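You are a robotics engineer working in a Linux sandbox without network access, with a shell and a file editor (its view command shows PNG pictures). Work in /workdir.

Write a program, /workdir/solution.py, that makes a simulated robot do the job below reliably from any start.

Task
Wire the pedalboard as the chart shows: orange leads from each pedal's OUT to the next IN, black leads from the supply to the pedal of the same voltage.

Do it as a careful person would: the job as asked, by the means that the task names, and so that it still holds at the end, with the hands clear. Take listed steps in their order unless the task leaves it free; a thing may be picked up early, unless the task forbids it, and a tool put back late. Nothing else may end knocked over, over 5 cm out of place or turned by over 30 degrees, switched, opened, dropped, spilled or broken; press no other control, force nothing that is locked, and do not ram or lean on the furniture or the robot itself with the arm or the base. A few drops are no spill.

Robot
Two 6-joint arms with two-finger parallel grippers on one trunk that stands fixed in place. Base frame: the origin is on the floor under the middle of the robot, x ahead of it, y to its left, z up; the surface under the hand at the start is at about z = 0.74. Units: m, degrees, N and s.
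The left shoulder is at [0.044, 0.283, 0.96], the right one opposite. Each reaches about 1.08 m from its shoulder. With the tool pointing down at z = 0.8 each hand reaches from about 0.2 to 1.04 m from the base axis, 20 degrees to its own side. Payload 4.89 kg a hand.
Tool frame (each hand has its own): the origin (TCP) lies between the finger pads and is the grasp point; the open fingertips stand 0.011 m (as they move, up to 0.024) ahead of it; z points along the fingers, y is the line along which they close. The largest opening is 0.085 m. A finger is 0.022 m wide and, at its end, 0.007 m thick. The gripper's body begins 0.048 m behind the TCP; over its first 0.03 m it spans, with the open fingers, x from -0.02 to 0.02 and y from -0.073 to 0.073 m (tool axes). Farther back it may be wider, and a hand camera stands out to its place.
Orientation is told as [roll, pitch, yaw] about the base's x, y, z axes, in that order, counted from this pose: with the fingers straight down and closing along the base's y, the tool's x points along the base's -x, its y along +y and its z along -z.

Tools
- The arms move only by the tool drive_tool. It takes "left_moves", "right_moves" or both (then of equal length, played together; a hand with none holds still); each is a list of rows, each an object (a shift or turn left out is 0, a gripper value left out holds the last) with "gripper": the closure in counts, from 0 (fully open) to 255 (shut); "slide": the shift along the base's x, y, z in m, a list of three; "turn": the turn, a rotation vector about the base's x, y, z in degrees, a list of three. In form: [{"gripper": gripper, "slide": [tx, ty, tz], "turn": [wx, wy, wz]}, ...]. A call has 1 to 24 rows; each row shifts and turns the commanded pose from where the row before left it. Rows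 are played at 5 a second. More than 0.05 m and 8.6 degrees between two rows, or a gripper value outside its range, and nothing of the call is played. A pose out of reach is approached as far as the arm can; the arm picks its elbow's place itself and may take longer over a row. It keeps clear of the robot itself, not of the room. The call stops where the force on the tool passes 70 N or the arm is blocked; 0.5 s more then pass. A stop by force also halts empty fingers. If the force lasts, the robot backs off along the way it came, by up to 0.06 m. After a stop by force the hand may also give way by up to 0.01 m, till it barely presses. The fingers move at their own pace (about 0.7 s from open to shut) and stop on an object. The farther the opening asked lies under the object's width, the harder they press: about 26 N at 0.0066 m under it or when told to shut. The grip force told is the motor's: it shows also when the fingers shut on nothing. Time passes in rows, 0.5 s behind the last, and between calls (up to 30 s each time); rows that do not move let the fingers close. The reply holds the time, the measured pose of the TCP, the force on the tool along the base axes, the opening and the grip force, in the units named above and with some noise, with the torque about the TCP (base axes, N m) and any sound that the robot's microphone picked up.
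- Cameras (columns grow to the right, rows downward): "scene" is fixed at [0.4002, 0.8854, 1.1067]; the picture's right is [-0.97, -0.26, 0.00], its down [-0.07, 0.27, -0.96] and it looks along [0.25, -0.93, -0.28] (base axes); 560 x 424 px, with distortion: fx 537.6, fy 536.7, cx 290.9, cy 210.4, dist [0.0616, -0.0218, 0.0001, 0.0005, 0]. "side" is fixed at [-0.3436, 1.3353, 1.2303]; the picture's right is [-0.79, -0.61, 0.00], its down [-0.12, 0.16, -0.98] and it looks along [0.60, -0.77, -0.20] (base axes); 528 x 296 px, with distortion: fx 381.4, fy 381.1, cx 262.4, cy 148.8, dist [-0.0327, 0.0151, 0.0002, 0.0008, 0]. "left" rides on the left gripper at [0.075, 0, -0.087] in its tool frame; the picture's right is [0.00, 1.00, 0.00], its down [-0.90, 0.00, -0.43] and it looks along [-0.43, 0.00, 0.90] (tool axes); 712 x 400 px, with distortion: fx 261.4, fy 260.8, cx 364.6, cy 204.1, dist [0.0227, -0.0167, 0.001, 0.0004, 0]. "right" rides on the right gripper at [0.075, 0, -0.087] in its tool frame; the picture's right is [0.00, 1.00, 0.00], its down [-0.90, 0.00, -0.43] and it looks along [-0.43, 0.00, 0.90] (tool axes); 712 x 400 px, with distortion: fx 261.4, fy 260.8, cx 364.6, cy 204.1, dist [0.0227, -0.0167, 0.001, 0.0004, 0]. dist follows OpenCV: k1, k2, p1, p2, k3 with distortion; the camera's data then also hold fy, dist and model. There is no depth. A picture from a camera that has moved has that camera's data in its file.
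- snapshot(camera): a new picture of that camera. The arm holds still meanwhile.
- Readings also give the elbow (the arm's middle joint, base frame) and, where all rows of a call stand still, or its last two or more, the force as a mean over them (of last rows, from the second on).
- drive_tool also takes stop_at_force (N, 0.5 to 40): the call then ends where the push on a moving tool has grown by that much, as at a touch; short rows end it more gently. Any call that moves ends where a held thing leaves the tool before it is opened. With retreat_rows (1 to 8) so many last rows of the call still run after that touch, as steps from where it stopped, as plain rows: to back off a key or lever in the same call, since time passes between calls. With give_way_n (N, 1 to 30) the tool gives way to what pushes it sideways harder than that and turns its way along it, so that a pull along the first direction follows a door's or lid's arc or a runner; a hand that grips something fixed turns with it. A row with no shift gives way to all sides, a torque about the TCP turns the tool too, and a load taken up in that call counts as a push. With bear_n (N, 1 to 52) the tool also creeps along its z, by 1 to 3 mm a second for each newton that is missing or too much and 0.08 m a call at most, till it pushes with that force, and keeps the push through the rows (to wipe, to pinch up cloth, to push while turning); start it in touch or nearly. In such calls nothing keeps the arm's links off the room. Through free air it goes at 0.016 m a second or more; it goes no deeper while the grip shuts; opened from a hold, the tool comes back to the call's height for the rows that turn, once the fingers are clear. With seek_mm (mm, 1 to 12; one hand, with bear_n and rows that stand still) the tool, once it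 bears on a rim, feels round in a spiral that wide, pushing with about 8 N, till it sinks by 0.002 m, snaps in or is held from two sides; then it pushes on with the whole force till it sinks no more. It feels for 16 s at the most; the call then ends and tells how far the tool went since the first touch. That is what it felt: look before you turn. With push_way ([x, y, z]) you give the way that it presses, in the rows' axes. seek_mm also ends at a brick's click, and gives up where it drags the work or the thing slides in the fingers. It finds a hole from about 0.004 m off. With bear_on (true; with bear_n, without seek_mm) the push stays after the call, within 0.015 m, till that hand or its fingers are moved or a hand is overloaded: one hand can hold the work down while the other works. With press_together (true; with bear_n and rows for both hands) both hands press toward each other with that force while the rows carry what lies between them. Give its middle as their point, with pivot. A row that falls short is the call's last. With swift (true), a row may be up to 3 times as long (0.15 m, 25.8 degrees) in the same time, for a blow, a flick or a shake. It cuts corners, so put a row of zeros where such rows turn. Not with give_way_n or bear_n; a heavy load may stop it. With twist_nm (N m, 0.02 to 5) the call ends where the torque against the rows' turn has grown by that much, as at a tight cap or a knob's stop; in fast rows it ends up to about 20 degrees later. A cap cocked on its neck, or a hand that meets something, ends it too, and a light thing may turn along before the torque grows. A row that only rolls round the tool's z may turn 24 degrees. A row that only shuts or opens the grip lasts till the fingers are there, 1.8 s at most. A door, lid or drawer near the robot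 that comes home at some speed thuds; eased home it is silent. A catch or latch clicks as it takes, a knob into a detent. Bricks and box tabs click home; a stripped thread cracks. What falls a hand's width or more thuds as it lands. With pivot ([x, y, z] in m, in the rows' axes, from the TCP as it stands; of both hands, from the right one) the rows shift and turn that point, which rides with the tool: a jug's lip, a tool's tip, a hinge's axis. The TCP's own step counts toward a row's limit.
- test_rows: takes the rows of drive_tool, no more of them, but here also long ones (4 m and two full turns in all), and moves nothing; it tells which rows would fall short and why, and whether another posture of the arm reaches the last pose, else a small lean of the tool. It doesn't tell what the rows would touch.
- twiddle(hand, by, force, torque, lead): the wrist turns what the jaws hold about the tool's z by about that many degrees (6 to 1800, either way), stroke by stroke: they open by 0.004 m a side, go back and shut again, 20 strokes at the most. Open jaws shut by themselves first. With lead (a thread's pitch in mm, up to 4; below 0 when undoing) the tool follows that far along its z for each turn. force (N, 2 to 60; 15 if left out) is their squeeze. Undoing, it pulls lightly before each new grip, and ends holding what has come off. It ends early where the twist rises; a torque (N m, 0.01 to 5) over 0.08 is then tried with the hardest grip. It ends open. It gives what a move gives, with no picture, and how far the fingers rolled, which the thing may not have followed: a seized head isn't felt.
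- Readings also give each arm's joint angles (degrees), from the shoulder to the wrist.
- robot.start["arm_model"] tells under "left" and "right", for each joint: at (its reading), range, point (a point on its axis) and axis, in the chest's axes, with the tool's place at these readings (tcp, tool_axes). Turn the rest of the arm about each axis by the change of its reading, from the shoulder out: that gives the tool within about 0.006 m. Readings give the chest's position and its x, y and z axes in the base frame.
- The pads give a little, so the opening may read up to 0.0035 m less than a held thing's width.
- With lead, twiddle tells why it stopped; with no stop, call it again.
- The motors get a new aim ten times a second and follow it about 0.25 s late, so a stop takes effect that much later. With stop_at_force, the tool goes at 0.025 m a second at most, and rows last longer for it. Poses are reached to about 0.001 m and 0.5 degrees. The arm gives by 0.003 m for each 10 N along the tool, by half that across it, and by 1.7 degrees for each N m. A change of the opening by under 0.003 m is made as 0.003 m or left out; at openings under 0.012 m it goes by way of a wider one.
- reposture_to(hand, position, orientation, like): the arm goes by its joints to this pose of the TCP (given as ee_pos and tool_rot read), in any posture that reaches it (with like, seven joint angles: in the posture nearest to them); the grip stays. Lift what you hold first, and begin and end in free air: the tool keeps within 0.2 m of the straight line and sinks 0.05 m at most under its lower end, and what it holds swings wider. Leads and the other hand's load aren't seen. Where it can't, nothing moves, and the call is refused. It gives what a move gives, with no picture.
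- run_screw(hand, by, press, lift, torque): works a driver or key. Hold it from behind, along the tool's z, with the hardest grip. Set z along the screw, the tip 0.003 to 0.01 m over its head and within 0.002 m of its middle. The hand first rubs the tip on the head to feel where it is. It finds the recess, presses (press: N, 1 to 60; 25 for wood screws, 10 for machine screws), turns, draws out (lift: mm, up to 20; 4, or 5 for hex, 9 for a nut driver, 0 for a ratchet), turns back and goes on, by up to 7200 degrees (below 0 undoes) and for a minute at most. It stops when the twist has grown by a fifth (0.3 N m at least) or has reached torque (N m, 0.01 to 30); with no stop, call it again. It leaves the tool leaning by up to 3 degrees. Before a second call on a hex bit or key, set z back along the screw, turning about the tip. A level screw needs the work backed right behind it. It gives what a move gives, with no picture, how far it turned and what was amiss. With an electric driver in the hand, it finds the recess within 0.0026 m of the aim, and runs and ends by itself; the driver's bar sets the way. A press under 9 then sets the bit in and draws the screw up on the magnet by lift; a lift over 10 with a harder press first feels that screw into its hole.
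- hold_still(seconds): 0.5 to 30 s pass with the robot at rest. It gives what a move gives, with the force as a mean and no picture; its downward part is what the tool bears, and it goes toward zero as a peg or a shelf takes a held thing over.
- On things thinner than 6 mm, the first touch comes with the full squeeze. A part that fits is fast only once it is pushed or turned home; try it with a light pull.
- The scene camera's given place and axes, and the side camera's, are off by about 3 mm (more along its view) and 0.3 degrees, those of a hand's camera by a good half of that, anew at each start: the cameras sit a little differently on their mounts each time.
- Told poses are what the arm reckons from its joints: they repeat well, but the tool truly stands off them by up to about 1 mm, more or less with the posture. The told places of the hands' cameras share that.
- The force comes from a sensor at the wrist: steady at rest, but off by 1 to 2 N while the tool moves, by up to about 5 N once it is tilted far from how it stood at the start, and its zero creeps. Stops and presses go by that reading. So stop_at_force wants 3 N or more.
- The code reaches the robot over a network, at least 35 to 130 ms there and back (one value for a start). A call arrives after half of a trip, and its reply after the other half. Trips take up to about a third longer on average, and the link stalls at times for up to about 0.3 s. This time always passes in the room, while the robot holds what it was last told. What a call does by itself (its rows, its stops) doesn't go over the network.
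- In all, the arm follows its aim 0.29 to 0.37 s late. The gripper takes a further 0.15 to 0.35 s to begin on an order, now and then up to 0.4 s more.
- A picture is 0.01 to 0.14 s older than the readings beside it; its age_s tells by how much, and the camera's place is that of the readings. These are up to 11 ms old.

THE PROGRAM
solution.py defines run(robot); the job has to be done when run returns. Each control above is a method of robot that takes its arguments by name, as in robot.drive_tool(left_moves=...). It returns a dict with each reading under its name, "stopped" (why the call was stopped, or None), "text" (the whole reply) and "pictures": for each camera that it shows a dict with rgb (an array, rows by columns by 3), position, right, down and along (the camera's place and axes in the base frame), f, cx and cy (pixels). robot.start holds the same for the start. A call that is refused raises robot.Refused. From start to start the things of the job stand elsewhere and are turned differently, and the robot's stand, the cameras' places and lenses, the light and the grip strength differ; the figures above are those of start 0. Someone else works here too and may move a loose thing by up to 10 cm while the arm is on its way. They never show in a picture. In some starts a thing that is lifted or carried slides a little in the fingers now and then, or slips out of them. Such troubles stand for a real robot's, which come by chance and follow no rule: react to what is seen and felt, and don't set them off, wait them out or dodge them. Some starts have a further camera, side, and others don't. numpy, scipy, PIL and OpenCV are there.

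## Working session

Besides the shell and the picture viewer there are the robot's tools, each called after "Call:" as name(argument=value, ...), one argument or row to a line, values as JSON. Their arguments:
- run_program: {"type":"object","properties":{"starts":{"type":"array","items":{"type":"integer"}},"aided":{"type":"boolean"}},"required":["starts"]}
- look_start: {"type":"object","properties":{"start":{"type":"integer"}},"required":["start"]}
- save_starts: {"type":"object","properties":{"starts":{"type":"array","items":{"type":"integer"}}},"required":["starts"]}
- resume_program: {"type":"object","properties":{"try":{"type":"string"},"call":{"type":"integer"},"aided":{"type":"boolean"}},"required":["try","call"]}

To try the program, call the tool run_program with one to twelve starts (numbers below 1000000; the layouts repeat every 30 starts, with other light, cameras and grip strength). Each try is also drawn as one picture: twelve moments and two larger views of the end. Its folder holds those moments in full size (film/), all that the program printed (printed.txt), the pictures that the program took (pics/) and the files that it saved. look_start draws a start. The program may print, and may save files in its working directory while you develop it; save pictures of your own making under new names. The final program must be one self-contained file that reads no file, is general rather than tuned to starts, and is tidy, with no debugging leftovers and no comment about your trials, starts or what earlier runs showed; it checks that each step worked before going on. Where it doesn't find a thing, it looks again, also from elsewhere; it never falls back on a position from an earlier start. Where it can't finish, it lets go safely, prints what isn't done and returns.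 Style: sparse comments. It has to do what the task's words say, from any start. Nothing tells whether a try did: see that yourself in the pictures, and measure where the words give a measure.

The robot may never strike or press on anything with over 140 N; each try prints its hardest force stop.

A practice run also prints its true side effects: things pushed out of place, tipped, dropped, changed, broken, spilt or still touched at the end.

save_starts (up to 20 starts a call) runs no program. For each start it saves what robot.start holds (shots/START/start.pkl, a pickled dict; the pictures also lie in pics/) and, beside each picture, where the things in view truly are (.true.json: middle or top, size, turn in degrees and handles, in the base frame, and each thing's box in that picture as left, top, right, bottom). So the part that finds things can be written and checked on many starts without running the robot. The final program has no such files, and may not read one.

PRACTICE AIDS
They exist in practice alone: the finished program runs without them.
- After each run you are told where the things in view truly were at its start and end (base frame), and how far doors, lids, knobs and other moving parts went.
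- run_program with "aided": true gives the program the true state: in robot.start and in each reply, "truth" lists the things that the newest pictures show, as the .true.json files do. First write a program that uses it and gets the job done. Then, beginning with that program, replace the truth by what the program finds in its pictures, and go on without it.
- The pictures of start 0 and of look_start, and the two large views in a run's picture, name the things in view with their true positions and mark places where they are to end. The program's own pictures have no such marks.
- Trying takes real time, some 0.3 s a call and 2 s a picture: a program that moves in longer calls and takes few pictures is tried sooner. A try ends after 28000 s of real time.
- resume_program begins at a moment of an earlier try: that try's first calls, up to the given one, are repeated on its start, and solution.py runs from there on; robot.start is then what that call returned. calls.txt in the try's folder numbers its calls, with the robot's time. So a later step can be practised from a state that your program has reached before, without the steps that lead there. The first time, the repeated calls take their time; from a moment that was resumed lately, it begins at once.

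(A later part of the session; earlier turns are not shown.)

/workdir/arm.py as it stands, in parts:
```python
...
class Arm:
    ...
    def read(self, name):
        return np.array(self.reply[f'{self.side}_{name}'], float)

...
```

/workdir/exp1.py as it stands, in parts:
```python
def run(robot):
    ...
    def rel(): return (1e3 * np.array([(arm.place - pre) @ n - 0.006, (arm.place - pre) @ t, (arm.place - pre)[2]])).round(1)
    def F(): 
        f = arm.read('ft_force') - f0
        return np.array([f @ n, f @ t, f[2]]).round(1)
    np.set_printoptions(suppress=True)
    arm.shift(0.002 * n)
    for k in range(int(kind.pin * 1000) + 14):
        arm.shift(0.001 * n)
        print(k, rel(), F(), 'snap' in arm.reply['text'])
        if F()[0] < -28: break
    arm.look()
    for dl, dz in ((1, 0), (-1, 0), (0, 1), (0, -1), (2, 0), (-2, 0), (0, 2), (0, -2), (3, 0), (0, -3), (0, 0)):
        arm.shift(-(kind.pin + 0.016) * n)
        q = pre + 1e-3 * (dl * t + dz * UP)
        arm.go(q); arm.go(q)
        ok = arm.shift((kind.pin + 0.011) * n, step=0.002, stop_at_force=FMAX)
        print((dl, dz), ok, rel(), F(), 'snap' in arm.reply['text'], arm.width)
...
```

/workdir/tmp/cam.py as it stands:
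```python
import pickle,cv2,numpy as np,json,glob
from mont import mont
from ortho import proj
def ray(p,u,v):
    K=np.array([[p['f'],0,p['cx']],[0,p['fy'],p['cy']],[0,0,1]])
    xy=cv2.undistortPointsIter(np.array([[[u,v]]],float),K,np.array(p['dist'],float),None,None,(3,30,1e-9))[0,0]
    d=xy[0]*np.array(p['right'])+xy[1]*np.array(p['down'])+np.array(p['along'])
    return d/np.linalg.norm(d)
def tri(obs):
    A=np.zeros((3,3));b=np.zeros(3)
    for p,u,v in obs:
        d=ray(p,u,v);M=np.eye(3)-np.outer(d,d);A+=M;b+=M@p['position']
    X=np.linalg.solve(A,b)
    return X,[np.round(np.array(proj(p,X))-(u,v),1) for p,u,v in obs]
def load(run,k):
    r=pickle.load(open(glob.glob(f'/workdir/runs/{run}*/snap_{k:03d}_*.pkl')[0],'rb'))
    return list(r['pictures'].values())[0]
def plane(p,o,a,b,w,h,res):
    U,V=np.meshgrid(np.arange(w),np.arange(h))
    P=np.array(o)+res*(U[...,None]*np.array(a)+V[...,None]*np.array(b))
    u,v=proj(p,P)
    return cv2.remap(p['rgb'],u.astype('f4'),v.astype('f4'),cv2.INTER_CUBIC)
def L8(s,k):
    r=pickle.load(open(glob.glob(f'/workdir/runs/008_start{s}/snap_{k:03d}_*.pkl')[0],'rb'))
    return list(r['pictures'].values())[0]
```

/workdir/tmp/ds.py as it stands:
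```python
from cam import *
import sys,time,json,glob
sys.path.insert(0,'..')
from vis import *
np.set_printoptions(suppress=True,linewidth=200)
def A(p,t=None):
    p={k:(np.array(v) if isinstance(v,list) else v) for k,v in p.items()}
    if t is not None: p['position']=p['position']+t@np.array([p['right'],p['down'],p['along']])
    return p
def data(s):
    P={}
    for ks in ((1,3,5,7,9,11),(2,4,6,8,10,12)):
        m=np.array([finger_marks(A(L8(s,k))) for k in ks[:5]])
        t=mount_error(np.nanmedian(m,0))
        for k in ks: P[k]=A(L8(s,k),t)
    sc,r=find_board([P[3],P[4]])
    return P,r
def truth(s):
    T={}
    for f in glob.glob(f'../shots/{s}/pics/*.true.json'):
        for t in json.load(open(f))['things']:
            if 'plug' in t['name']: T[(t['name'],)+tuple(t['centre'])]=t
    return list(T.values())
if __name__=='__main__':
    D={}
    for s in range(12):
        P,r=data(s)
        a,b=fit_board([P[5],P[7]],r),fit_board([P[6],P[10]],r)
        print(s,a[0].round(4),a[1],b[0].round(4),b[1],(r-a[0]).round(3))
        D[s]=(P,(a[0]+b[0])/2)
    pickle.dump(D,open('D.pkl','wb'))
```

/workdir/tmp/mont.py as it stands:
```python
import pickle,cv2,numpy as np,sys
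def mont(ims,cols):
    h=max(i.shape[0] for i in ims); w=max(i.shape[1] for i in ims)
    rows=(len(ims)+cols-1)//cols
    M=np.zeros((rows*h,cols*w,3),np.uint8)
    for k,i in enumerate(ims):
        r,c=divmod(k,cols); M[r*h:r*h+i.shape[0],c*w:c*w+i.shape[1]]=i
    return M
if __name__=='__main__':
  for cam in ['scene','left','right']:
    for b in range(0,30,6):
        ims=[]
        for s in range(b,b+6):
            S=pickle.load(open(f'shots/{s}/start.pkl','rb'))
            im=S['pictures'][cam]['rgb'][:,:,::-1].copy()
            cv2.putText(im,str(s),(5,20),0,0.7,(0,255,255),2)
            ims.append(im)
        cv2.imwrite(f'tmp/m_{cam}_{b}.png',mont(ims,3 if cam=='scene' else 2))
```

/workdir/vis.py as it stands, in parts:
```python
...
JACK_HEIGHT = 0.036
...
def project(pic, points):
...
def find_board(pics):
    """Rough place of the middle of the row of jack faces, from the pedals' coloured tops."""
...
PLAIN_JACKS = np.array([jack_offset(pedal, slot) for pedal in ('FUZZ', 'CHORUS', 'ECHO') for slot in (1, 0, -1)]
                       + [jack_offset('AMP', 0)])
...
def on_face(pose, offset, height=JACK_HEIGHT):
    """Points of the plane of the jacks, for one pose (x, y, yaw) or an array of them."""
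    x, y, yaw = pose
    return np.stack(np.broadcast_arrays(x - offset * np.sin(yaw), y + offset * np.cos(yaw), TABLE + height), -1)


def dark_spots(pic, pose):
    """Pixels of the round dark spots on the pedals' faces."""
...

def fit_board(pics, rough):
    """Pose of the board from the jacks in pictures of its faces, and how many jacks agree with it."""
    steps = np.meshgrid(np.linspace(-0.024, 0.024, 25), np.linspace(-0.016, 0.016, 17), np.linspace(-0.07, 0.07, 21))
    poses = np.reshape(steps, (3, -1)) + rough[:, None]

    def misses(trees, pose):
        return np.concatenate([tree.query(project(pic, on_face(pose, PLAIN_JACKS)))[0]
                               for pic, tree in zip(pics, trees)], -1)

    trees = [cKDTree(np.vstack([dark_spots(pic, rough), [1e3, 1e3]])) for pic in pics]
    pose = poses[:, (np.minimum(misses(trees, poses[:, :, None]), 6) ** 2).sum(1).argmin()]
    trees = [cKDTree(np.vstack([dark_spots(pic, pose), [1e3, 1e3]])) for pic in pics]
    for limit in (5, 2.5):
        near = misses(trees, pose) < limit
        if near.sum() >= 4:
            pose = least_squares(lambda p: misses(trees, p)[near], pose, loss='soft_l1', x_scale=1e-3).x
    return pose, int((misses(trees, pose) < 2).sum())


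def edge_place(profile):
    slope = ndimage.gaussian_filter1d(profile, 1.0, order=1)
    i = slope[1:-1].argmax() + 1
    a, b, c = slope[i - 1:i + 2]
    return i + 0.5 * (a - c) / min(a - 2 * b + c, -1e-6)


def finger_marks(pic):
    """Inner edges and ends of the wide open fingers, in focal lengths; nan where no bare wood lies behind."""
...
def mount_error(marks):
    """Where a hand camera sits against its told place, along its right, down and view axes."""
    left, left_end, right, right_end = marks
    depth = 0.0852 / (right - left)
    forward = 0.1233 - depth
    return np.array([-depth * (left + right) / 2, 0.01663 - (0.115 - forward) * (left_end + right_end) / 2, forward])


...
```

Call:
run_program(
  starts=[0,5,12],
)

```text
start 0: the program ran to its end; ended at 139 s after 102 calls; force stops 0; side effects: power lead2 b is still touched; picture: runs/009_start0/film.png
truly, at the start (base frame, m): patch lead middle [0.714, 0.265, 0.743]; patch plug middle [0.716, 0.38, 0.747], turned 1.0 degrees; patch plug middle [0.758, 0.378, 0.747], turned 4.0 degrees; patch lead middle [0.679, -0.027, 0.748]; patch plug middle [0.665, 0.09, 0.747], turned -170.0 degrees; patch plug middle [0.712, 0.08, 0.748], turned 173.0 degrees; patch lead middle [0.666, -0.303, 0.743]; patch plug middle [0.654, -0.185, 0.747], turned 3.0 degrees; patch plug middle [0.696, -0.188, 0.747], turned 142.0 degrees; power lead middle [0.48, 0.108, 0.743]; power plug middle [0.524, 0.207, 0.746], turned -9.0 degrees; power plug middle [0.559, 0.183, 0.746], turned -30.0 degrees; power lead middle [0.62, -0.055, 0.743]; power plug middle [0.55, 0.029, 0.746], turned 40.0 degrees; power plug middle [0.587, 0.048, 0.746], turned -162.0 degrees; power lead middle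 [0.444, -0.201, 0.743]
truly, at the end (base frame, m): patch lead middle [0.714, 0.265, 0.743]; patch plug middle [0.716, 0.38, 0.747], turned 1.0 degrees; patch plug middle [0.758, 0.378, 0.747], turned 4.0 degrees; patch lead middle [0.679, -0.027, 0.745]; patch plug middle [0.666, 0.089, 0.747], turned -163.0 degrees; patch plug middle [0.713, 0.08, 0.747], turned 160.0 degrees; patch lead middle [0.666, -0.303, 0.743]; patch plug middle [0.654, -0.185, 0.747], turned 3.0 degrees; patch plug middle [0.696, -0.188, 0.747], turned 142.0 degrees; power lead middle [0.48, 0.108, 0.743]; power plug middle [0.524, 0.207, 0.746], turned -9.0 degrees; power plug middle [0.559, 0.183, 0.746], turned -30.0 degrees; power lead middle [0.644, 0.044, 0.753]; power plug middle [0.511, 0.058, 0.746], turned 62.0 degrees; power plug middle [0.728, 0.138, 0.776], turned 89.0 degrees; power lead middle [0.444, -0.201, 0.743]
ip True 0.0116 [0.5896 0.0434 0.7649] [-0.2  0.1  0.4] 25.8
0 [-3.1  0.2  0.1] [-0.1 -0.1 -0.5] False
1 [-2.2  0.5  0.1] [-0.5 -0.  -0.3] False
2 [-1.6  0.3 -0.1] [-2.5  1.8  0.2] False
3 [-0.8  0.4  0. ] [-3.4  1.1  1.4] False
4 [ 0.   0.4 -0.2] [-4.4  1.2  1.5] False
5 [ 0.5  0.4 -0.2] [-5.7  1.4  1.4] False
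6 [ 0.5  0.3 -0.3] [-6.9  1.4  1.6] False
7 [ 2.   0.4 -0.1] [-6.6  1.2  1.2] False
8 [ 2.5  0.5 -0.1] [-8.6  1.2  2.2] False
9 [ 2.7  0.5 -0.4] [-9.5  1.2  2.2] False
10 [ 3.2  0.6 -0.3] [-11.5   0.8   2.8] False
11 [ 6.1  0.5 -0.1] [-6.6 -0.6  2. ] True
12 [7.5 0.4 0. ] [-6.7  0.8  2.8] False
13 [ 7.5  0.4 -0.1] [-6.6  0.8  2.3] False
14 [7.6 0.4 0. ] [-12.5   0.8   3.5] False
15 [7.6 0.4 0. ] [-12.5   0.9   3.7] False
16 [7.7 0.4 0.1] [-15.5   0.4   4. ] False
17 [7.7 0.4 0.1] [-18.3  -0.1   4.5] False
18 [7.9 0.3 0. ] [-21.8   1.6   4.9] False
19 [ 8.   0.3 -0.2] [-24.5   1.5   5. ] False
20 [ 8.7  0.4 -0.4] [-26.1   1.    4.9] False
21 [ 9.2  0.4 -0.6] [-26.7   1.    5.1] False
22 [10.2  0.4 -1. ] [-27.2   0.2   3.8] False
(1, 0) True [ 9.7  0.8 -1. ] [-14.7  -0.5   1.5] True 0.012
(-1, 0) True [10.   0.4 -1. ] [-14.7   5.1   1.5] True 0.0116
(0, 1) False [ 9.8  0.4 -0.9] [-1.  -0.  -2.1] True 0.0116
(0, -1) False [ 9.9  0.3 -0.9] [-0.8  0.9 -0.7] True 0.0116
(2, 0) False [ 9.9  0.6 -0.6] [-0.7 -0.6 -0.1] True 0.012
(-2, 0) False [10.1  0.3 -0.5] [-2.5  2.8  0. ] True 0.0116
(0, 2) True [10.3  0.4  0.1] [-13.4   2.6  -1.4] True 0.0116
(0, -2) False [ 2.   0.2 -1.2] [-2.4  1.5  3.4] False 0.0116
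(3, 0) True [10.7  0.9 -0.6] [-14.2  -3.1   1.4] True 0.0116
(0, -3) False [ 1.3  0.3 -3.7] [-1.5 -0.2  0.3] False 0.0116
(0, 0) True [10.9  0.2 -0.4] [-13.4   3.    0.8] True 0.0116
clock: 138.5
left_ee_pos: [0.726, 0.1377, 0.7945]
left_tool_rot: [0.3, 0.4, -2.0]
left_ft_force: [-13.7, 3.4, 1.0]
left_wrist_torque: [0.03, 0.07, 0.03]
left_grip_width: 0.0116
left_grasp_force: 26.0
left_joint angles: [12.4, 43.9, 0.0, 81.8, 125.3, 90.2, 10.4]
left_elbow: [0.347, 0.35, 1.2659]
right_ee_pos: [0.4582, -0.1572, 1.0305]
right_tool_rot: [-0.1, 0.1, 0.2]
right_ft_force: [-0.3, -0.2, 0.1]
right_wrist_torque: [0.02, -0.04, 0.0]
right_grip_width: 0.0284
right_grasp_force: 0.0
right_joint angles: [17.1, -2.3, 0.0, 108.9, 106.5, 90.0, 16.9]
right_elbow: [0.0419, -0.418, 1.3849]
left joints allow a turn about the tool's z of: [180.0, -160.0]
chest position: [-0.0003, -0.0, 0.9601]
chest axes: [[1.0, 0.0, 0.0003], [0.0, 1.0, -0.0001], [-0.0003, 0.0001, 1.0]]
heard: snap

start 5: the program ran to its end; ended at 138 s after 100 calls; force stops 0; side effects: power lead2 b is still touched; picture: runs/009_start5/film.png
truly, at the start (base frame, m): patch lead middle [0.629, 0.195, 0.744]; patch plug middle [0.656, 0.307, 0.747], turned 156.0 degrees; patch plug middle [0.691, 0.299, 0.747], turned 157.0 degrees; patch lead middle [0.626, -0.045, 0.743]; patch plug middle [0.599, 0.07, 0.747], turned 12.0 degrees; patch plug middle [0.641, 0.072, 0.747], turned 145.0 degrees; patch lead middle [0.59, -0.331, 0.744]; patch plug middle [0.593, -0.213, 0.747], turned 167.0 degrees; patch plug middle [0.635, -0.221, 0.747], turned 168.0 degrees; power lead middle [0.554, 0.183, 0.743]; power plug middle [0.47, 0.251, 0.746], turned 55.0 degrees; power plug middle [0.502,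 0.278, 0.746], turned -162.0 degrees; power lead middle [0.541, -0.013, 0.743]; power plug middle [0.508, 0.09, 0.746], turned 26.0 degrees; power plug middle [0.55, 0.095, 0.746], turned 42.0 degrees; power lead middle [0.533, -0.344, 0.743]
truly, at the end (base frame, m): patch lead middle [0.629, 0.195, 0.744]; patch plug middle [0.656, 0.307, 0.747], turned 156.0 degrees; patch plug middle [0.691, 0.299, 0.747], turned 157.0 degrees; patch lead middle [0.626, -0.045, 0.743]; patch plug middle [0.599, 0.07, 0.747], turned 12.0 degrees; patch plug middle [0.641, 0.072, 0.747], turned 145.0 degrees; patch lead middle [0.59, -0.331, 0.744]; patch plug middle [0.593, -0.213, 0.747], turned 167.0 degrees; patch plug middle [0.635, -0.221, 0.747], turned 168.0 degrees; power lead middle [0.554, 0.183, 0.743]; power plug middle [0.47, 0.251, 0.746], turned 55.0 degrees; power plug middle [0.502, 0.278, 0.746], turned -162.0 degrees; power lead middle [0.535, -0.036, 0.751]; power plug middle [0.508, 0.089, 0.746], turned -1.0 degrees; power plug middle [0.668, -0.019, 0.776], turned -84.0 degrees; power lead middle [0.533, -0.344, 0.743]
06] 0.0 1.28
grip True 0.012 [0.5491 0.0923 0.7653] [-0.1 -0.1  0.4] 32.4
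0 [-2.2 -0.1 -0.7] [-0.3  0.3 -0.3] False
1 [-1.4  0.2 -0.6] [-0.1  0.3 -0.4] False
2 [-0.2 -0.7 -0.6] [-0.2  0.2 -0.2] False
3 [ 0.6 -0.3 -0.8] [-0.4  0.  -0.3] False
4 [ 1.6 -0.  -0.8] [-0.3  0.4 -0.5] False
5 [ 2.7 -0.8 -0.2] [-1.5  1.2  1.5] False
6 [ 3.2 -0.7 -0.2] [-2.1 -0.3  0.8] False
7 [ 4.  -0.6 -0.1] [-2.9 -0.3  0.3] False
8 [ 4.6 -0.7 -0.3] [-3.1 -0.3 -0.1] False
9 [ 5.6 -0.6 -0.3] [-4.7 -1.1  0.1] False
10 [ 5.9 -0.6 -0.2] [-6.3 -0.8  1. ] False
11 [ 6.9 -0.8 -0.2] [-7.7  1.3  1.3] False
12 [ 7.3 -0.7 -0.2] [-9.  -0.4  0.4] False
13 [ 7.9 -0.6 -0.2] [-10.4   1.7   1.5] False
14 [ 8.3 -0.6 -0.2] [-12.3   1.2   2.1] False
15 [ 8.6 -0.7 -0.1] [-12.5   1.4   2.5] False
16 [12.1 -0.8 -0.3] [-6.1 -0.3  0.2] True
17 [12.6 -0.8 -0.2] [-9.3  1.3  2. ] False
18 [12.6 -0.8 -0.2] [-10.9   1.4   2. ] False
19 [12.6 -0.8  0. ] [-13.4   1.2   2.6] False
20 [12.6 -0.8  0.1] [-16.2   1.2   3.3] False
21 [12.7 -0.8  0.1] [-19.9   3.7   4.2] False
22 [12.9 -0.8  0. ] [-21.9   3.7   4.2] False
(1, 0) True [12.5 -0.7 -0.4] [-7.9 -0.6  1. ] True 0.012
(-1, 0) True [12.8 -0.6 -0.3] [-7.9  2.4  1.4] True 0.012
(0, 1) True [12.2 -0.6  0.3] [-6.8 -0.5 -0.9] True 0.012
(0, -1) True [12.6 -0.8 -0.4] [-6.9  3.   2.8] True 0.012
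(2, 0) True [11.7 -0.2 -0.3] [-6.6 -6.2 -2.3] True 0.0115
(-2, 0) True [12.9 -1.  -0.1] [-7.1  5.4  2.2] True 0.012
(0, 2) True [12.6 -0.9  0. ] [-6.6 -0.5 -1.1] True 0.0115
(0, -2) True [12.9 -0.5 -0.6] [-6.7 -0.3  3. ] True 0.0115
(3, 0) True [11.5 -0.3 -0.7] [-6.9 -6.7 -2.2] False 0.0115
(0, -3) False [12.2 -0.7 -1.7] [ 6.3 -1.   0. ] True 0.0115
(0, 0) True [13.1 -0.8 -0.8] [-6.7  2.2  0.3] True 0.0115
clock: 137.6
left_ee_pos: [0.6668, -0.0188, 0.7945]
left_tool_rot: [0.3, 0.8, 0.8]
left_ft_force: [-6.6, 1.6, 0.5]
left_wrist_torque: [-0.04, 0.03, 0.04]
left_grip_width: 0.0115
left_grasp_force: 31.7
left_joint angles: [25.5, 47.0, 0.0, 75.8, 121.9, 89.9, 26.3]
left_elbow: [0.337, 0.28, 1.2499]
right_ee_pos: [0.4128, -0.2536, 1.0297]
right_tool_rot: [-0.1, -0.1, -0.1]
right_ft_force: [0.1, 0.4, -0.1]
right_wrist_torque: [-0.05, 0.0, 0.0]
right_grip_width: 0.0285
right_grasp_force: 0.0
right_joint angles: [5.2, -15.4, 0.0, 119.9, 104.6, 90.1, 5.3]
right_elbow: [-0.0531, -0.4231, 1.3701]
left joints allow a turn about the tool's z of: [200.0, -140.0]
chest position: [-0.0003, -0.0001, 0.9599]
chest axes: [[1.0, 0.0, 0.0002], [0.0, 1.0, 0.0], [-0.0002, 0.0, 1.0]]
heard: snap

start 12: the program crashed; ended at 12 s after 13 calls; force stops 0; side effects: none; picture: runs/009_start12/film.png
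truly, at the start (base frame, m): patch lead middle [0.633, 0.106, 0.744]; patch plug middle [0.606, 0.222, 0.747], turned -177.0 degrees; patch plug middle [0.648, 0.225, 0.747], turned -177.0 degrees; patch lead middle [0.609, -0.13, 0.743]; patch plug middle [0.597, -0.011, 0.747], turned 5.0 degrees; patch plug middle [0.639, -0.014, 0.747], turned 137.0 degrees; patch lead middle [0.612, -0.343, 0.743]; patch plug middle [0.598, -0.225, 0.747], turned 92.0 degrees; patch plug middle [0.64, -0.228, 0.747], turned 164.0 degrees; power lead middle [0.593, 0.152, 0.743]; power plug middle [0.521, 0.233, 0.746], turned 48.0 degrees; power plug middle [0.557, 0.255, 0.746], turned 63.0 degrees; power lead middle [0.504, -0.118, 0.743]; power plug middle [0.477, -0.013, 0.746], turned 30.0 degrees; power plug middle [0.519, -0.011, 0.746], turned 9.0 degrees; power lead middle [0.539, -0.364, 0.743]
truly, at the end (base frame, m): patch lead middle [0.633, 0.106, 0.744]; patch plug middle [0.606, 0.222, 0.747], turned -177.0 degrees; patch plug middle [0.648, 0.225, 0.747], turned -177.0 degrees; patch lead middle [0.609, -0.13, 0.743]; patch plug middle [0.597, -0.011, 0.747], turned 5.0 degrees; patch plug middle [0.639, -0.014, 0.747], turned 137.0 degrees; patch lead middle [0.612, -0.343, 0.743]; patch plug middle [0.598, -0.225, 0.747], turned 92.0 degrees; patch plug middle [0.64, -0.228, 0.747], turned 164.0 degrees; power lead middle [0.593, 0.152, 0.743]; power plug middle [0.521, 0.233, 0.746], turned 48.0 degrees; power plug middle [0.557, 0.255, 0.746], turned 63.0 degrees; power lead middle [0.504, -0.118, 0.743]; power plug middle [0.477, -0.013, 0.746], turned 30.0 degrees; power plug middle [0.519, -0.011, 0.746], turned 9.0 degrees; power lead middle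 [0.539, -0.364, 0.743]
left [-0.0004 -0.0005  0.0026] [ 0.6759 -0.1036 -0.0352] 6
Traceback (most recent call last):
  File "solution.py", line 489, in run
    j.measure_board()
    ~~~~~~~~~~~~~~~^^
  File "solution.py", line 454, in measure_board
    raise Setback('the jacks were not found')
<run_path>.Setback: the jacks were not found
```

```bash
cd /workdir; head -5 runs/009_start0/printed.txt runs/009_start5/printed.txt; cat runs/009_start12/calls.txt | cut -c1-150; cd tmp; cat > rl.py <<'E'
import sys,glob,json,cv2,numpy as np,pickle,time
sys.path.insert(0,'/workdir')
from mont import mont
np.set_printoptions(suppress=True,linewidth=200)
def pics(run):
    out={}
    for f in sorted(glob.glob(f'/workdir/runs/{run}/pics/*.png')):
        try: p=json.load(open(f[:-4]+'.json'))
        except Exception: continue
        p={k:(np.array(v) if isinstance(v,list) else v) for k,v in p.items()}
        p['rgb']=cv2.imread(f)[...,::-1].copy(); out[f.split('/')[-1][:-4]]=p
    return out
E
cat > v9.py <<'E'
from rl import *
from vis import *
P=pics('009_start12'); print(list(P))
sc,r=find_board([P['000_left'],P['000_right']]); print(sc,r)
ims=[]
for k in list(P)[-4:]:
    im=P[k]['rgb'][...,::-1].copy()
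    for u in dark_spots(P[k],r): cv2.circle(im,tuple(int(round(v)) for v in u),3,(0,255,0))
    for u in project(P[k],on_face(r,PLAIN_JACKS)): cv2.circle(im,tuple(int(round(v)) for v in u),1,(255,255,255))
    ims.append(im[:300]); print(k,fit_board([P[k]],r))
cv2.imwrite('a.png',mont(ims,2))
E
python3 v9.py
```

```text
==> runs/009_start0/printed.txt <==
left [ 0.0004 -0.0003  0.0016] [ 0.7361  0.031  -0.0428] 18
right [ 0.0007  0.0001 -0.0005] [ 0.7344  0.0314 -0.0412] 16
close [ 0.0025 -0.0005] 1.0 1.41
grip True 0.0116 [0.5896 0.0434 0.7649] [-0.2  0.1  0.4] 25.8
0 [-3.1  0.2  0.1] [-0.1 -0.1 -0.5] False

==> runs/009_start5/printed.txt <==
left [-0.0005 -0.0002  0.0018] [ 0.6797 -0.0488  0.0184] 15
right [ 0.0007 -0.0006  0.0005] [ 0.6803 -0.0497  0.0134] 16
close [ 0.0011 -0.0006] 0.0 1.28
grip True 0.012 [0.5491 0.0923 0.7653] [-0.1 -0.1  0.4] 32.4
0 [-2.2 -0.1 -0.7] [-0.3  0.3 -0.3] False
1 2.6 s drive_tool
2 2.6 s snapshot
3 2.7 s snapshot
4 3.9 s drive_tool
5 3.9 s snapshot
6 4.0 s snapshot
7 6.3 s drive_tool
8 6.4 s snapshot
9 8.8 s drive_tool
10 8.9 s snapshot
11 9.0 s snapshot
12 11.4 s drive_tool
13 11.5 s snapshot
['000_left', '000_right', '000_scene', '000_side', '002_left', '003_right', '005_left', '006_right', '009_right', '011_left', '012_right', '015_left']
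2.9700089 [ 0.68000762 -0.10112738 -0.01745329]
009_right (array([ 0.67993041, -0.10360888, -0.03238049]), 10)
011_left (array([ 0.67776784, -0.10223403, -0.03097192]), 8)
012_right (array([ 0.67952286, -0.10371245, -0.0341132 ]), 7)
015_left (array([ 0.6776868 , -0.10223822, -0.03346659]), 10)
```

```bash
cd /workdir/tmp; cat > v9.py <<'E'
from rl import *
from vis import *
P=pics('009_start12')
sc,r=find_board([P['000_left'],P['000_right']])
for k in ('002_left','005_left'): m=finger_marks(P[k]); print(np.array(m)*260, mount_error(m))
t=mount_error(m)
Q=[]
for k in ('011_left','015_left'):
    p=dict(P[k]); p['position']=p['position']+t@[p['right'],p['down'],p['along']]; Q.append(p)
    pose,n=fit_board([p],r); print(pose,n)
    sp=dark_spots(p,pose); uv=project(p,on_face(pose,PLAIN_JACKS)); d,i=cKDTree(sp).query(uv); print((sp[i]-uv).round(1).T)
print(fit_board(Q,r))
E
python3 v9.py
```

```text
[-90.76439978  39.51714838  92.76826746  39.77500468] [-0.00046512 -0.00050898  0.00260214]
[-90.85852293  39.51510826  92.70011432  39.85595766] [-0.00042739 -0.00052343  0.00261922]
[ 0.67738655 -0.10209791 -0.02602   ] 3
[[ -2.6  -1.9  -1.2  -0.2   1.1   2.    3.4   3.5   5.9 125.8]
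 [  0.4  -0.   -0.   -0.4  -0.4  -0.8  -1.2  -1.2  28.7 298.4]]
[ 0.6789401  -0.1030697  -0.03077702] 1
[[-2.9 -2.6 -2.  -0.8 -0.3 -0.   2.   2.5  2.4  3. ]
 [-1.7 -1.7 -2.1 -2.1 -1.7 -2.5 -2.5 -2.5 -2.5 -2.5]]
(array([ 0.67568854, -0.10349357, -0.0364244 ]), 7)
```

```bash
cd /workdir; python3 - <<'E'
s=open('vis.py').read()
a=s.index('def fit_board'); b=s.index('def edge_place')
s=s[:a]+'''def fit_board(pics, rough):
    """Pose of the board from the jacks in pictures of its faces, and how many jacks agree with it."""
    def misses(trees, pose, height):
        return np.concatenate([tree.query(project(pic, on_face(pose, PLAIN_JACKS, height)))[0]
                               for pic, tree in zip(pics, trees)], -1)

    steps = np.meshgrid(np.linspace(-0.024, 0.024, 25), np.linspace(-0.016, 0.016, 17), np.linspace(-0.07, 0.07, 21))
    poses = np.reshape(steps, (3, -1)) + rough[:, None]
    trees = [cKDTree(np.vstack([dark_spots(pic, rough), [1e3, 1e3]])) for pic in pics]
    pose = poses[:, (np.minimum(misses(trees, poses[:, :, None], JACK_HEIGHT), 8) ** 2).sum(1).argmin()]
    trees = [cKDTree(np.vstack([dark_spots(pic, pose), [1e3, 1e3]])) for pic in pics]
    fit = np.append(pose, JACK_HEIGHT)
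    for limit in (8, 5, 3):
        near = misses(trees, fit[:3], fit[3]) < limit
        if near.sum() >= 5:
            fit = least_squares(lambda p: misses(trees, p[:3], p[3])[near], fit, loss='soft_l1', x_scale=1e-3).x
    return fit[:3], int((misses(trees, fit[:3], fit[3]) < 2.5).sum())


'''+s[b:]
open('vis.py','w').write(s)
E
cd tmp; python3 v9.py | tail -1; python3 ds.py 2>/dev/null; cd ..; sed -i 's/    print(arm.reply\[.text.\])//; s/^        print(k, rel/        if k % 2: print(k, rel/' exp1.py; (cat vis.py arm.py; echo "KIND=PATCH; FMAX=26"; cat exp1.py) > solution.py
```

```text
(array([ 0.68006094, -0.10266433, -0.03429466]), 18)
0 [ 0.737   0.0312 -0.0458] 19 [ 0.7362  0.0314 -0.0377] 17 [-0.001  0.002 -0.024]
1 [ 0.6382 -0.1466 -0.0329] 19 [ 0.6374 -0.1473 -0.0301] 17 [ 0.002  0.002 -0.002]
2 [ 0.6421 -0.0646 -0.0429] 19 [ 0.6418 -0.0646 -0.039 ] 17 [0.002 0.004 0.008]
3 [ 0.6804 -0.0104  0.0347] 19 [ 0.6788 -0.0111  0.0315] 17 [-0.     0.003  0.   ]
4 [ 0.692  -0.0266 -0.0364] 19 [ 0.693  -0.0275 -0.0357] 17 [-0.     0.002  0.001]
5 [ 0.6792 -0.0489  0.0147] 19 [ 0.6804 -0.0495  0.0148] 17 [0.001 0.002 0.003]
6 [ 0.7311 -0.0483 -0.024 ] 19 [ 0.7313 -0.0467 -0.0241] 17 [-0.003 -0.002  0.024]
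7 [ 0.6251 -0.0058  0.0134] 19 [ 0.6273 -0.0061  0.0101] 17 [ 0.007  0.004 -0.013]
8 [ 0.6962  0.0255 -0.0119] 19 [ 0.6944  0.0253 -0.0156] 17 [-0.     0.005 -0.006]
9 [ 0.6879 -0.1194  0.0254] 19 [ 0.6877 -0.1174  0.028 ] 17 [0.    0.008 0.009]
10 [ 0.6333  0.0004 -0.0397] 19 [ 0.6341 -0.0002 -0.0361] 17 [0.003 0.003 0.005]
11 [0.7793 0.0245 0.0427] 19 [0.7809 0.0241 0.0378] 17 [-0.007  0.001 -0.025]
```

Call:
run_program(
  starts=[12,3],
)

```text
start 12: the program ran to its end; ended at 192 s after 121 calls; force stops 0; side effects: patch lead2 a is still touched; picture: runs/010_start12/film.png
truly, at the start (base frame, m): patch lead middle [0.633, 0.106, 0.744]; patch plug middle [0.606, 0.222, 0.747], turned -177.0 degrees; patch plug middle [0.648, 0.225, 0.747], turned -177.0 degrees; patch lead middle [0.609, -0.13, 0.743]; patch plug middle [0.597, -0.011, 0.747], turned 5.0 degrees; patch plug middle [0.639, -0.014, 0.747], turned 137.0 degrees; patch lead middle [0.612, -0.343, 0.743]; patch plug middle [0.598, -0.225, 0.747], turned 92.0 degrees; patch plug middle [0.64, -0.228, 0.747], turned 164.0 degrees; power lead middle [0.593, 0.152, 0.743]; power plug middle [0.521, 0.233, 0.746], turned 48.0 degrees; power plug middle [0.557, 0.255, 0.746], turned 63.0 degrees; power lead middle [0.504, -0.118, 0.743]; power plug middle [0.477, -0.013, 0.746], turned 30.0 degrees; power plug middle [0.519, -0.011, 0.746], turned 9.0 degrees; power lead middle [0.539, -0.364, 0.743]
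truly, at the end (base frame, m): patch lead middle [0.633, 0.106, 0.744]; patch plug middle [0.606, 0.222, 0.747], turned -177.0 degrees; patch plug middle [0.647, 0.225, 0.747], turned -177.0 degrees; patch lead middle [0.554, -0.037, 0.756]; patch plug middle [0.68, -0.028, 0.776], turned -96.0 degrees; patch plug middle [0.651, -0.027, 0.747], turned 118.0 degrees; patch lead middle [0.612, -0.343, 0.743]; patch plug middle [0.598, -0.225, 0.747], turned 9.0 degrees; patch plug middle [0.64, -0.228, 0.747], turned 164.0 degrees; power lead middle [0.593, 0.152, 0.743]; power plug middle [0.521, 0.233, 0.746], turned 48.0 degrees; power plug middle [0.557, 0.255, 0.746], turned 63.0 degrees; power lead middle [0.504, -0.118, 0.743]; power plug middle [0.477, -0.013, 0.746], turned -176.0 degrees; power plug middle [0.519, -0.011, 0.746], turned 176.0 degrees; power lead middle [0.539, -0.364, 0.743]
left [-0.0004 -0.0005  0.0026] [ 0.6801 -0.1025 -0.0335] 18
right [-0.0006 -0.0007  0.0013] [ 0.6807 -0.1042 -0.033 ] 16
close [0.002 0.003] 0.0 1.33
grip True 0.014 [ 0.5944 -0.0211  0.7655] [-0.1  0.8  0.2] 44.5
1 [-1.3  0.9  0. ] [ 0.  -0.7 -0.1] False
3 [0.2 0.2 0.1] [ 0.2 -0.3  0.1] False
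5 [ 2.5  0.5 -0.3] [0.1 0.3 0.2] False
7 [3.9 0.3 0.2] [-2.  -0.7 -0.9] False
9 [ 6.  -0.2 -0.3] [-1.9 -2.5 -2.8] False
11 [ 8.3 -0.1 -0.3] [-1.6 -4.  -2.4] False
13 [10.  -0.3 -0.4] [-1.9 -4.8 -2.6] False
15 [11.4 -0.1 -0.3] [-3.6 -3.8 -1.9] False
17 [13.4 -0.4 -0.4] [-4.5 -2.1 -2.9] False
19 [16.2 -0.3 -0.4] [-3.3 -3.2 -2.9] False
21 [17.5 -0.2 -0.6] [-3.3 -3.5 -3.6] False
23 [19.4 -0.1 -0.1] [-3.4 -3.8 -3.2] False
25 [20.3 -0.1 -0.4] [-6.9 -4.4 -2.7] False
27 [21.1 -0.1  0. ] [-9.9 -3.8 -1.4] False
29 [22.  -0.2 -0.2] [-13.1  -2.8   1. ] False
31 [25.8 -0.3 -0.2] [-8.8 -3.5 -0.9] False
33 [27.6 -0.2 -0.2] [-9.2 -3.3 -0.6] False
35 [29.2 -0.4  0.1] [-9.2 -2.9 -0.7] False
37 [31.1 -0.4 -0.5] [-9.  -3.2 -0.9] True
39 [32.4 -0.3 -0.2] [-14.1  -3.    1.3] False
41 [32.5 -0.4 -0.1] [-18.5  -1.4   2.1] False
43 [32.6 -0.5  0. ] [-24.7  -1.    3.2] False
(1, 0) True [32.  -0.5  0. ] [-8.9 -1.3  0.8] True 0.014
(-1, 0) True [32.4 -0.9  0.3] [-11.5   5.7   2.2] True 0.014
(0, 1) True [32.5 -0.6  0.2] [-10.3   1.5  -1.7] True 0.014
(0, -1) True [32.4 -0.5 -0.8] [-9.7  0.5  2.2] True 0.0135
(2, 0) True [32.8 -0.3 -0.6] [-10.1  -2.5   0.1] True 0.0135
(-2, 0) True [32.7 -0.8 -0.5] [-12.9   5.8   2.3] True 0.0135
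(0, 2) False [26.6 -0.7 -0.3] [ 9.1 -2.2 -6.6] False 0.0135
(0, -2) False [ 3.9  0.  -1.6] [-3.  -0.7  0.6] False 0.0135
(3, 0) True [31.9 -0.  -0.2] [-11.8  -4.6   2.6] False 0.0135
(0, -3) False [ 4.6 -0.1 -2.1] [-2.9 -1.3  0.4] False 0.0135
(0, 0) True [33.6 -0.4 -0.4] [-9.   2.1  0.6] True 0.0135

start 3: the program ran to its end; ended at 192 s after 121 calls; force stops 0; side effects: patch lead2 a is still touched; picture: runs/010_start3/film.png
truly, at the start (base frame, m): patch lead middle [0.586, 0.09, 0.743]; patch plug middle [0.591, 0.208, 0.747], turned -2.0 degrees; patch plug middle [0.632, 0.199, 0.747], turned 124.0 degrees; patch lead middle [0.604, -0.057, 0.743]; patch plug middle [0.592, 0.061, 0.747], turned -1.0 degrees; patch plug middle [0.634, 0.058, 0.747], turned 147.0 degrees; patch lead middle [0.6, -0.305, 0.743]; patch plug middle [0.593, -0.186, 0.747], turned 1.0 degrees; patch plug middle [0.635, -0.191, 0.747], turned 138.0 degrees; power lead middle [0.551, 0.216, 0.742]; power plug middle [0.508, 0.313, 0.746], turned 127.0 degrees; power plug middle [0.548, 0.327, 0.746], turned 21.0 degrees; power lead middle [0.467, -0.096, 0.743]; power plug middle [0.5, 0.007, 0.746], turned -9.0 degrees; power plug middle [0.537, -0.013, 0.746], turned -16.0 degrees; power lead middle [0.474, -0.303, 0.743]
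truly, at the end (base frame, m): patch lead middle [0.594, 0.072, 0.743]; patch plug middle [0.594, 0.187, 0.747], turned -5.0 degrees; patch plug middle [0.652, 0.184, 0.747], turned 156.0 degrees; patch lead middle [0.547, 0.054, 0.753]; patch plug middle [0.673, 0.064, 0.776], turned -88.0 degrees; patch plug middle [0.643, 0.068, 0.747], turned -91.0 degrees; patch lead middle [0.6, -0.305, 0.743]; patch plug middle [0.593, -0.186, 0.747], turned 1.0 degrees; patch plug middle [0.635, -0.191, 0.747], turned 138.0 degrees; power lead middle [0.55, 0.216, 0.742]; power plug middle [0.508, 0.313, 0.746], turned 127.0 degrees; power plug middle [0.548, 0.327, 0.746], turned 26.0 degrees; power lead middle [0.467, -0.094, 0.743]; power plug middle [0.499, 0.008, 0.746], turned -28.0 degrees; power plug middle [0.534, -0.008, 0.746], turned 139.0 degrees; power lead middle [0.474, -0.303, 0.743]
left [ 0.0009  0.0018 -0.0011] [ 0.6807 -0.0102  0.0346] 19
right [-0.0013  0.0001 -0.0021] [ 0.6791 -0.0111  0.032 ] 16
close [-0.0005  0.0025] -1.0 1.15
grip True 0.0136 [0.5916 0.0514 0.766 ] [ 0.7 -0.2  1.5] 31.5
1 [-2.8 -0.7 -0.2] [-0.1 -0.1  0.2] False
3 [-0.3 -0.6  0. ] [ 0.2 -0.2  1. ] False
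5 [ 1.7 -0.2 -0.1] [ 0.3 -0.1  0.2] False
7 [ 3.2 -0.7 -0.3] [-0.2 -0.3  0.3] False
9 [ 5.8 -0.5 -0.7] [ 0.1  1.1 -2.2] False
11 [ 8.1 -0.9 -0.7] [-1.5  2.  -2.7] False
13 [ 9.  -0.6 -0.7] [-1.5  2.  -2.4] False
15 [10.9 -0.7 -0.5] [-2.8  2.3 -2.4] False
17 [12.2 -0.5 -0.4] [-5.3  0.7 -1.3] False
19 [14.7 -0.7 -0.7] [-3.7  1.9 -1.8] False
21 [16.9 -0.6 -0.4] [-3.5  1.6 -2.5] False
23 [18.  -0.8 -0.5] [-5.9  3.  -1.5] False
25 [19.  -0.8 -0.4] [-8.9  2.6 -0.1] False
27 [19.7 -0.7 -0.6] [-14.    4.    1.5] False
29 [20.3 -0.7 -0.4] [-16.7   3.2   1.8] False
31 [24.5 -0.8 -0.6] [-11.    3.7   1.4] False
33 [25.8 -0.8 -0.7] [-11.9   3.5  -0.2] False
35 [27.4 -0.8 -0.8] [-12.4   4.8  -0.8] False
37 [30.9 -0.7 -0.6] [-10.9   4.3   0.2] True
39 [30.9 -0.7 -0.5] [-15.7   3.7   0.9] False
41 [31.  -0.7 -0.5] [-19.3   5.    1.8] False
43 [31.2 -0.7 -0.5] [-26.    5.8   5. ] False
(1, 0) True [31.1 -0.1 -0.6] [-16.4  -4.6   0.9] True 0.0136
(-1, 0) True [31.2 -0.5 -0.4] [-14.8   0.6   1. ] True 0.0136
(0, 1) True [31.8 -0.1 -0.3] [-14.9  -1.9  -1.3] True 0.0136
(0, -1) True [31.8 -0.2 -0.5] [-13.2  -1.    3.5] True 0.0136
(2, 0) True [31.9  0.3 -0.5] [-12.4  -6.9   2.2] True 0.0136
(-2, 0) True [32.1 -0.5 -0.9] [-11.6   3.4   1.5] True 0.0136
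(0, 2) True [32.8  0.3 -0.5] [-8.8 -1.9 -2.2] True 0.0136
(0, -2) False [ 4.1  1.1 -1.6] [ 0.8  0.1 -0.3] False 0.0136
(3, 0) True [33.6  0.4 -0.5] [-9.2 -8.   0.2] True 0.014
(0, -3) False [ 4.3 -0.3 -3.4] [ 0.1 -0.  -0.3] False 0.0136
(0, 0) True [32.9 -0.1 -0.7] [-8.9 -0.8 -1.2] True 0.0136
```

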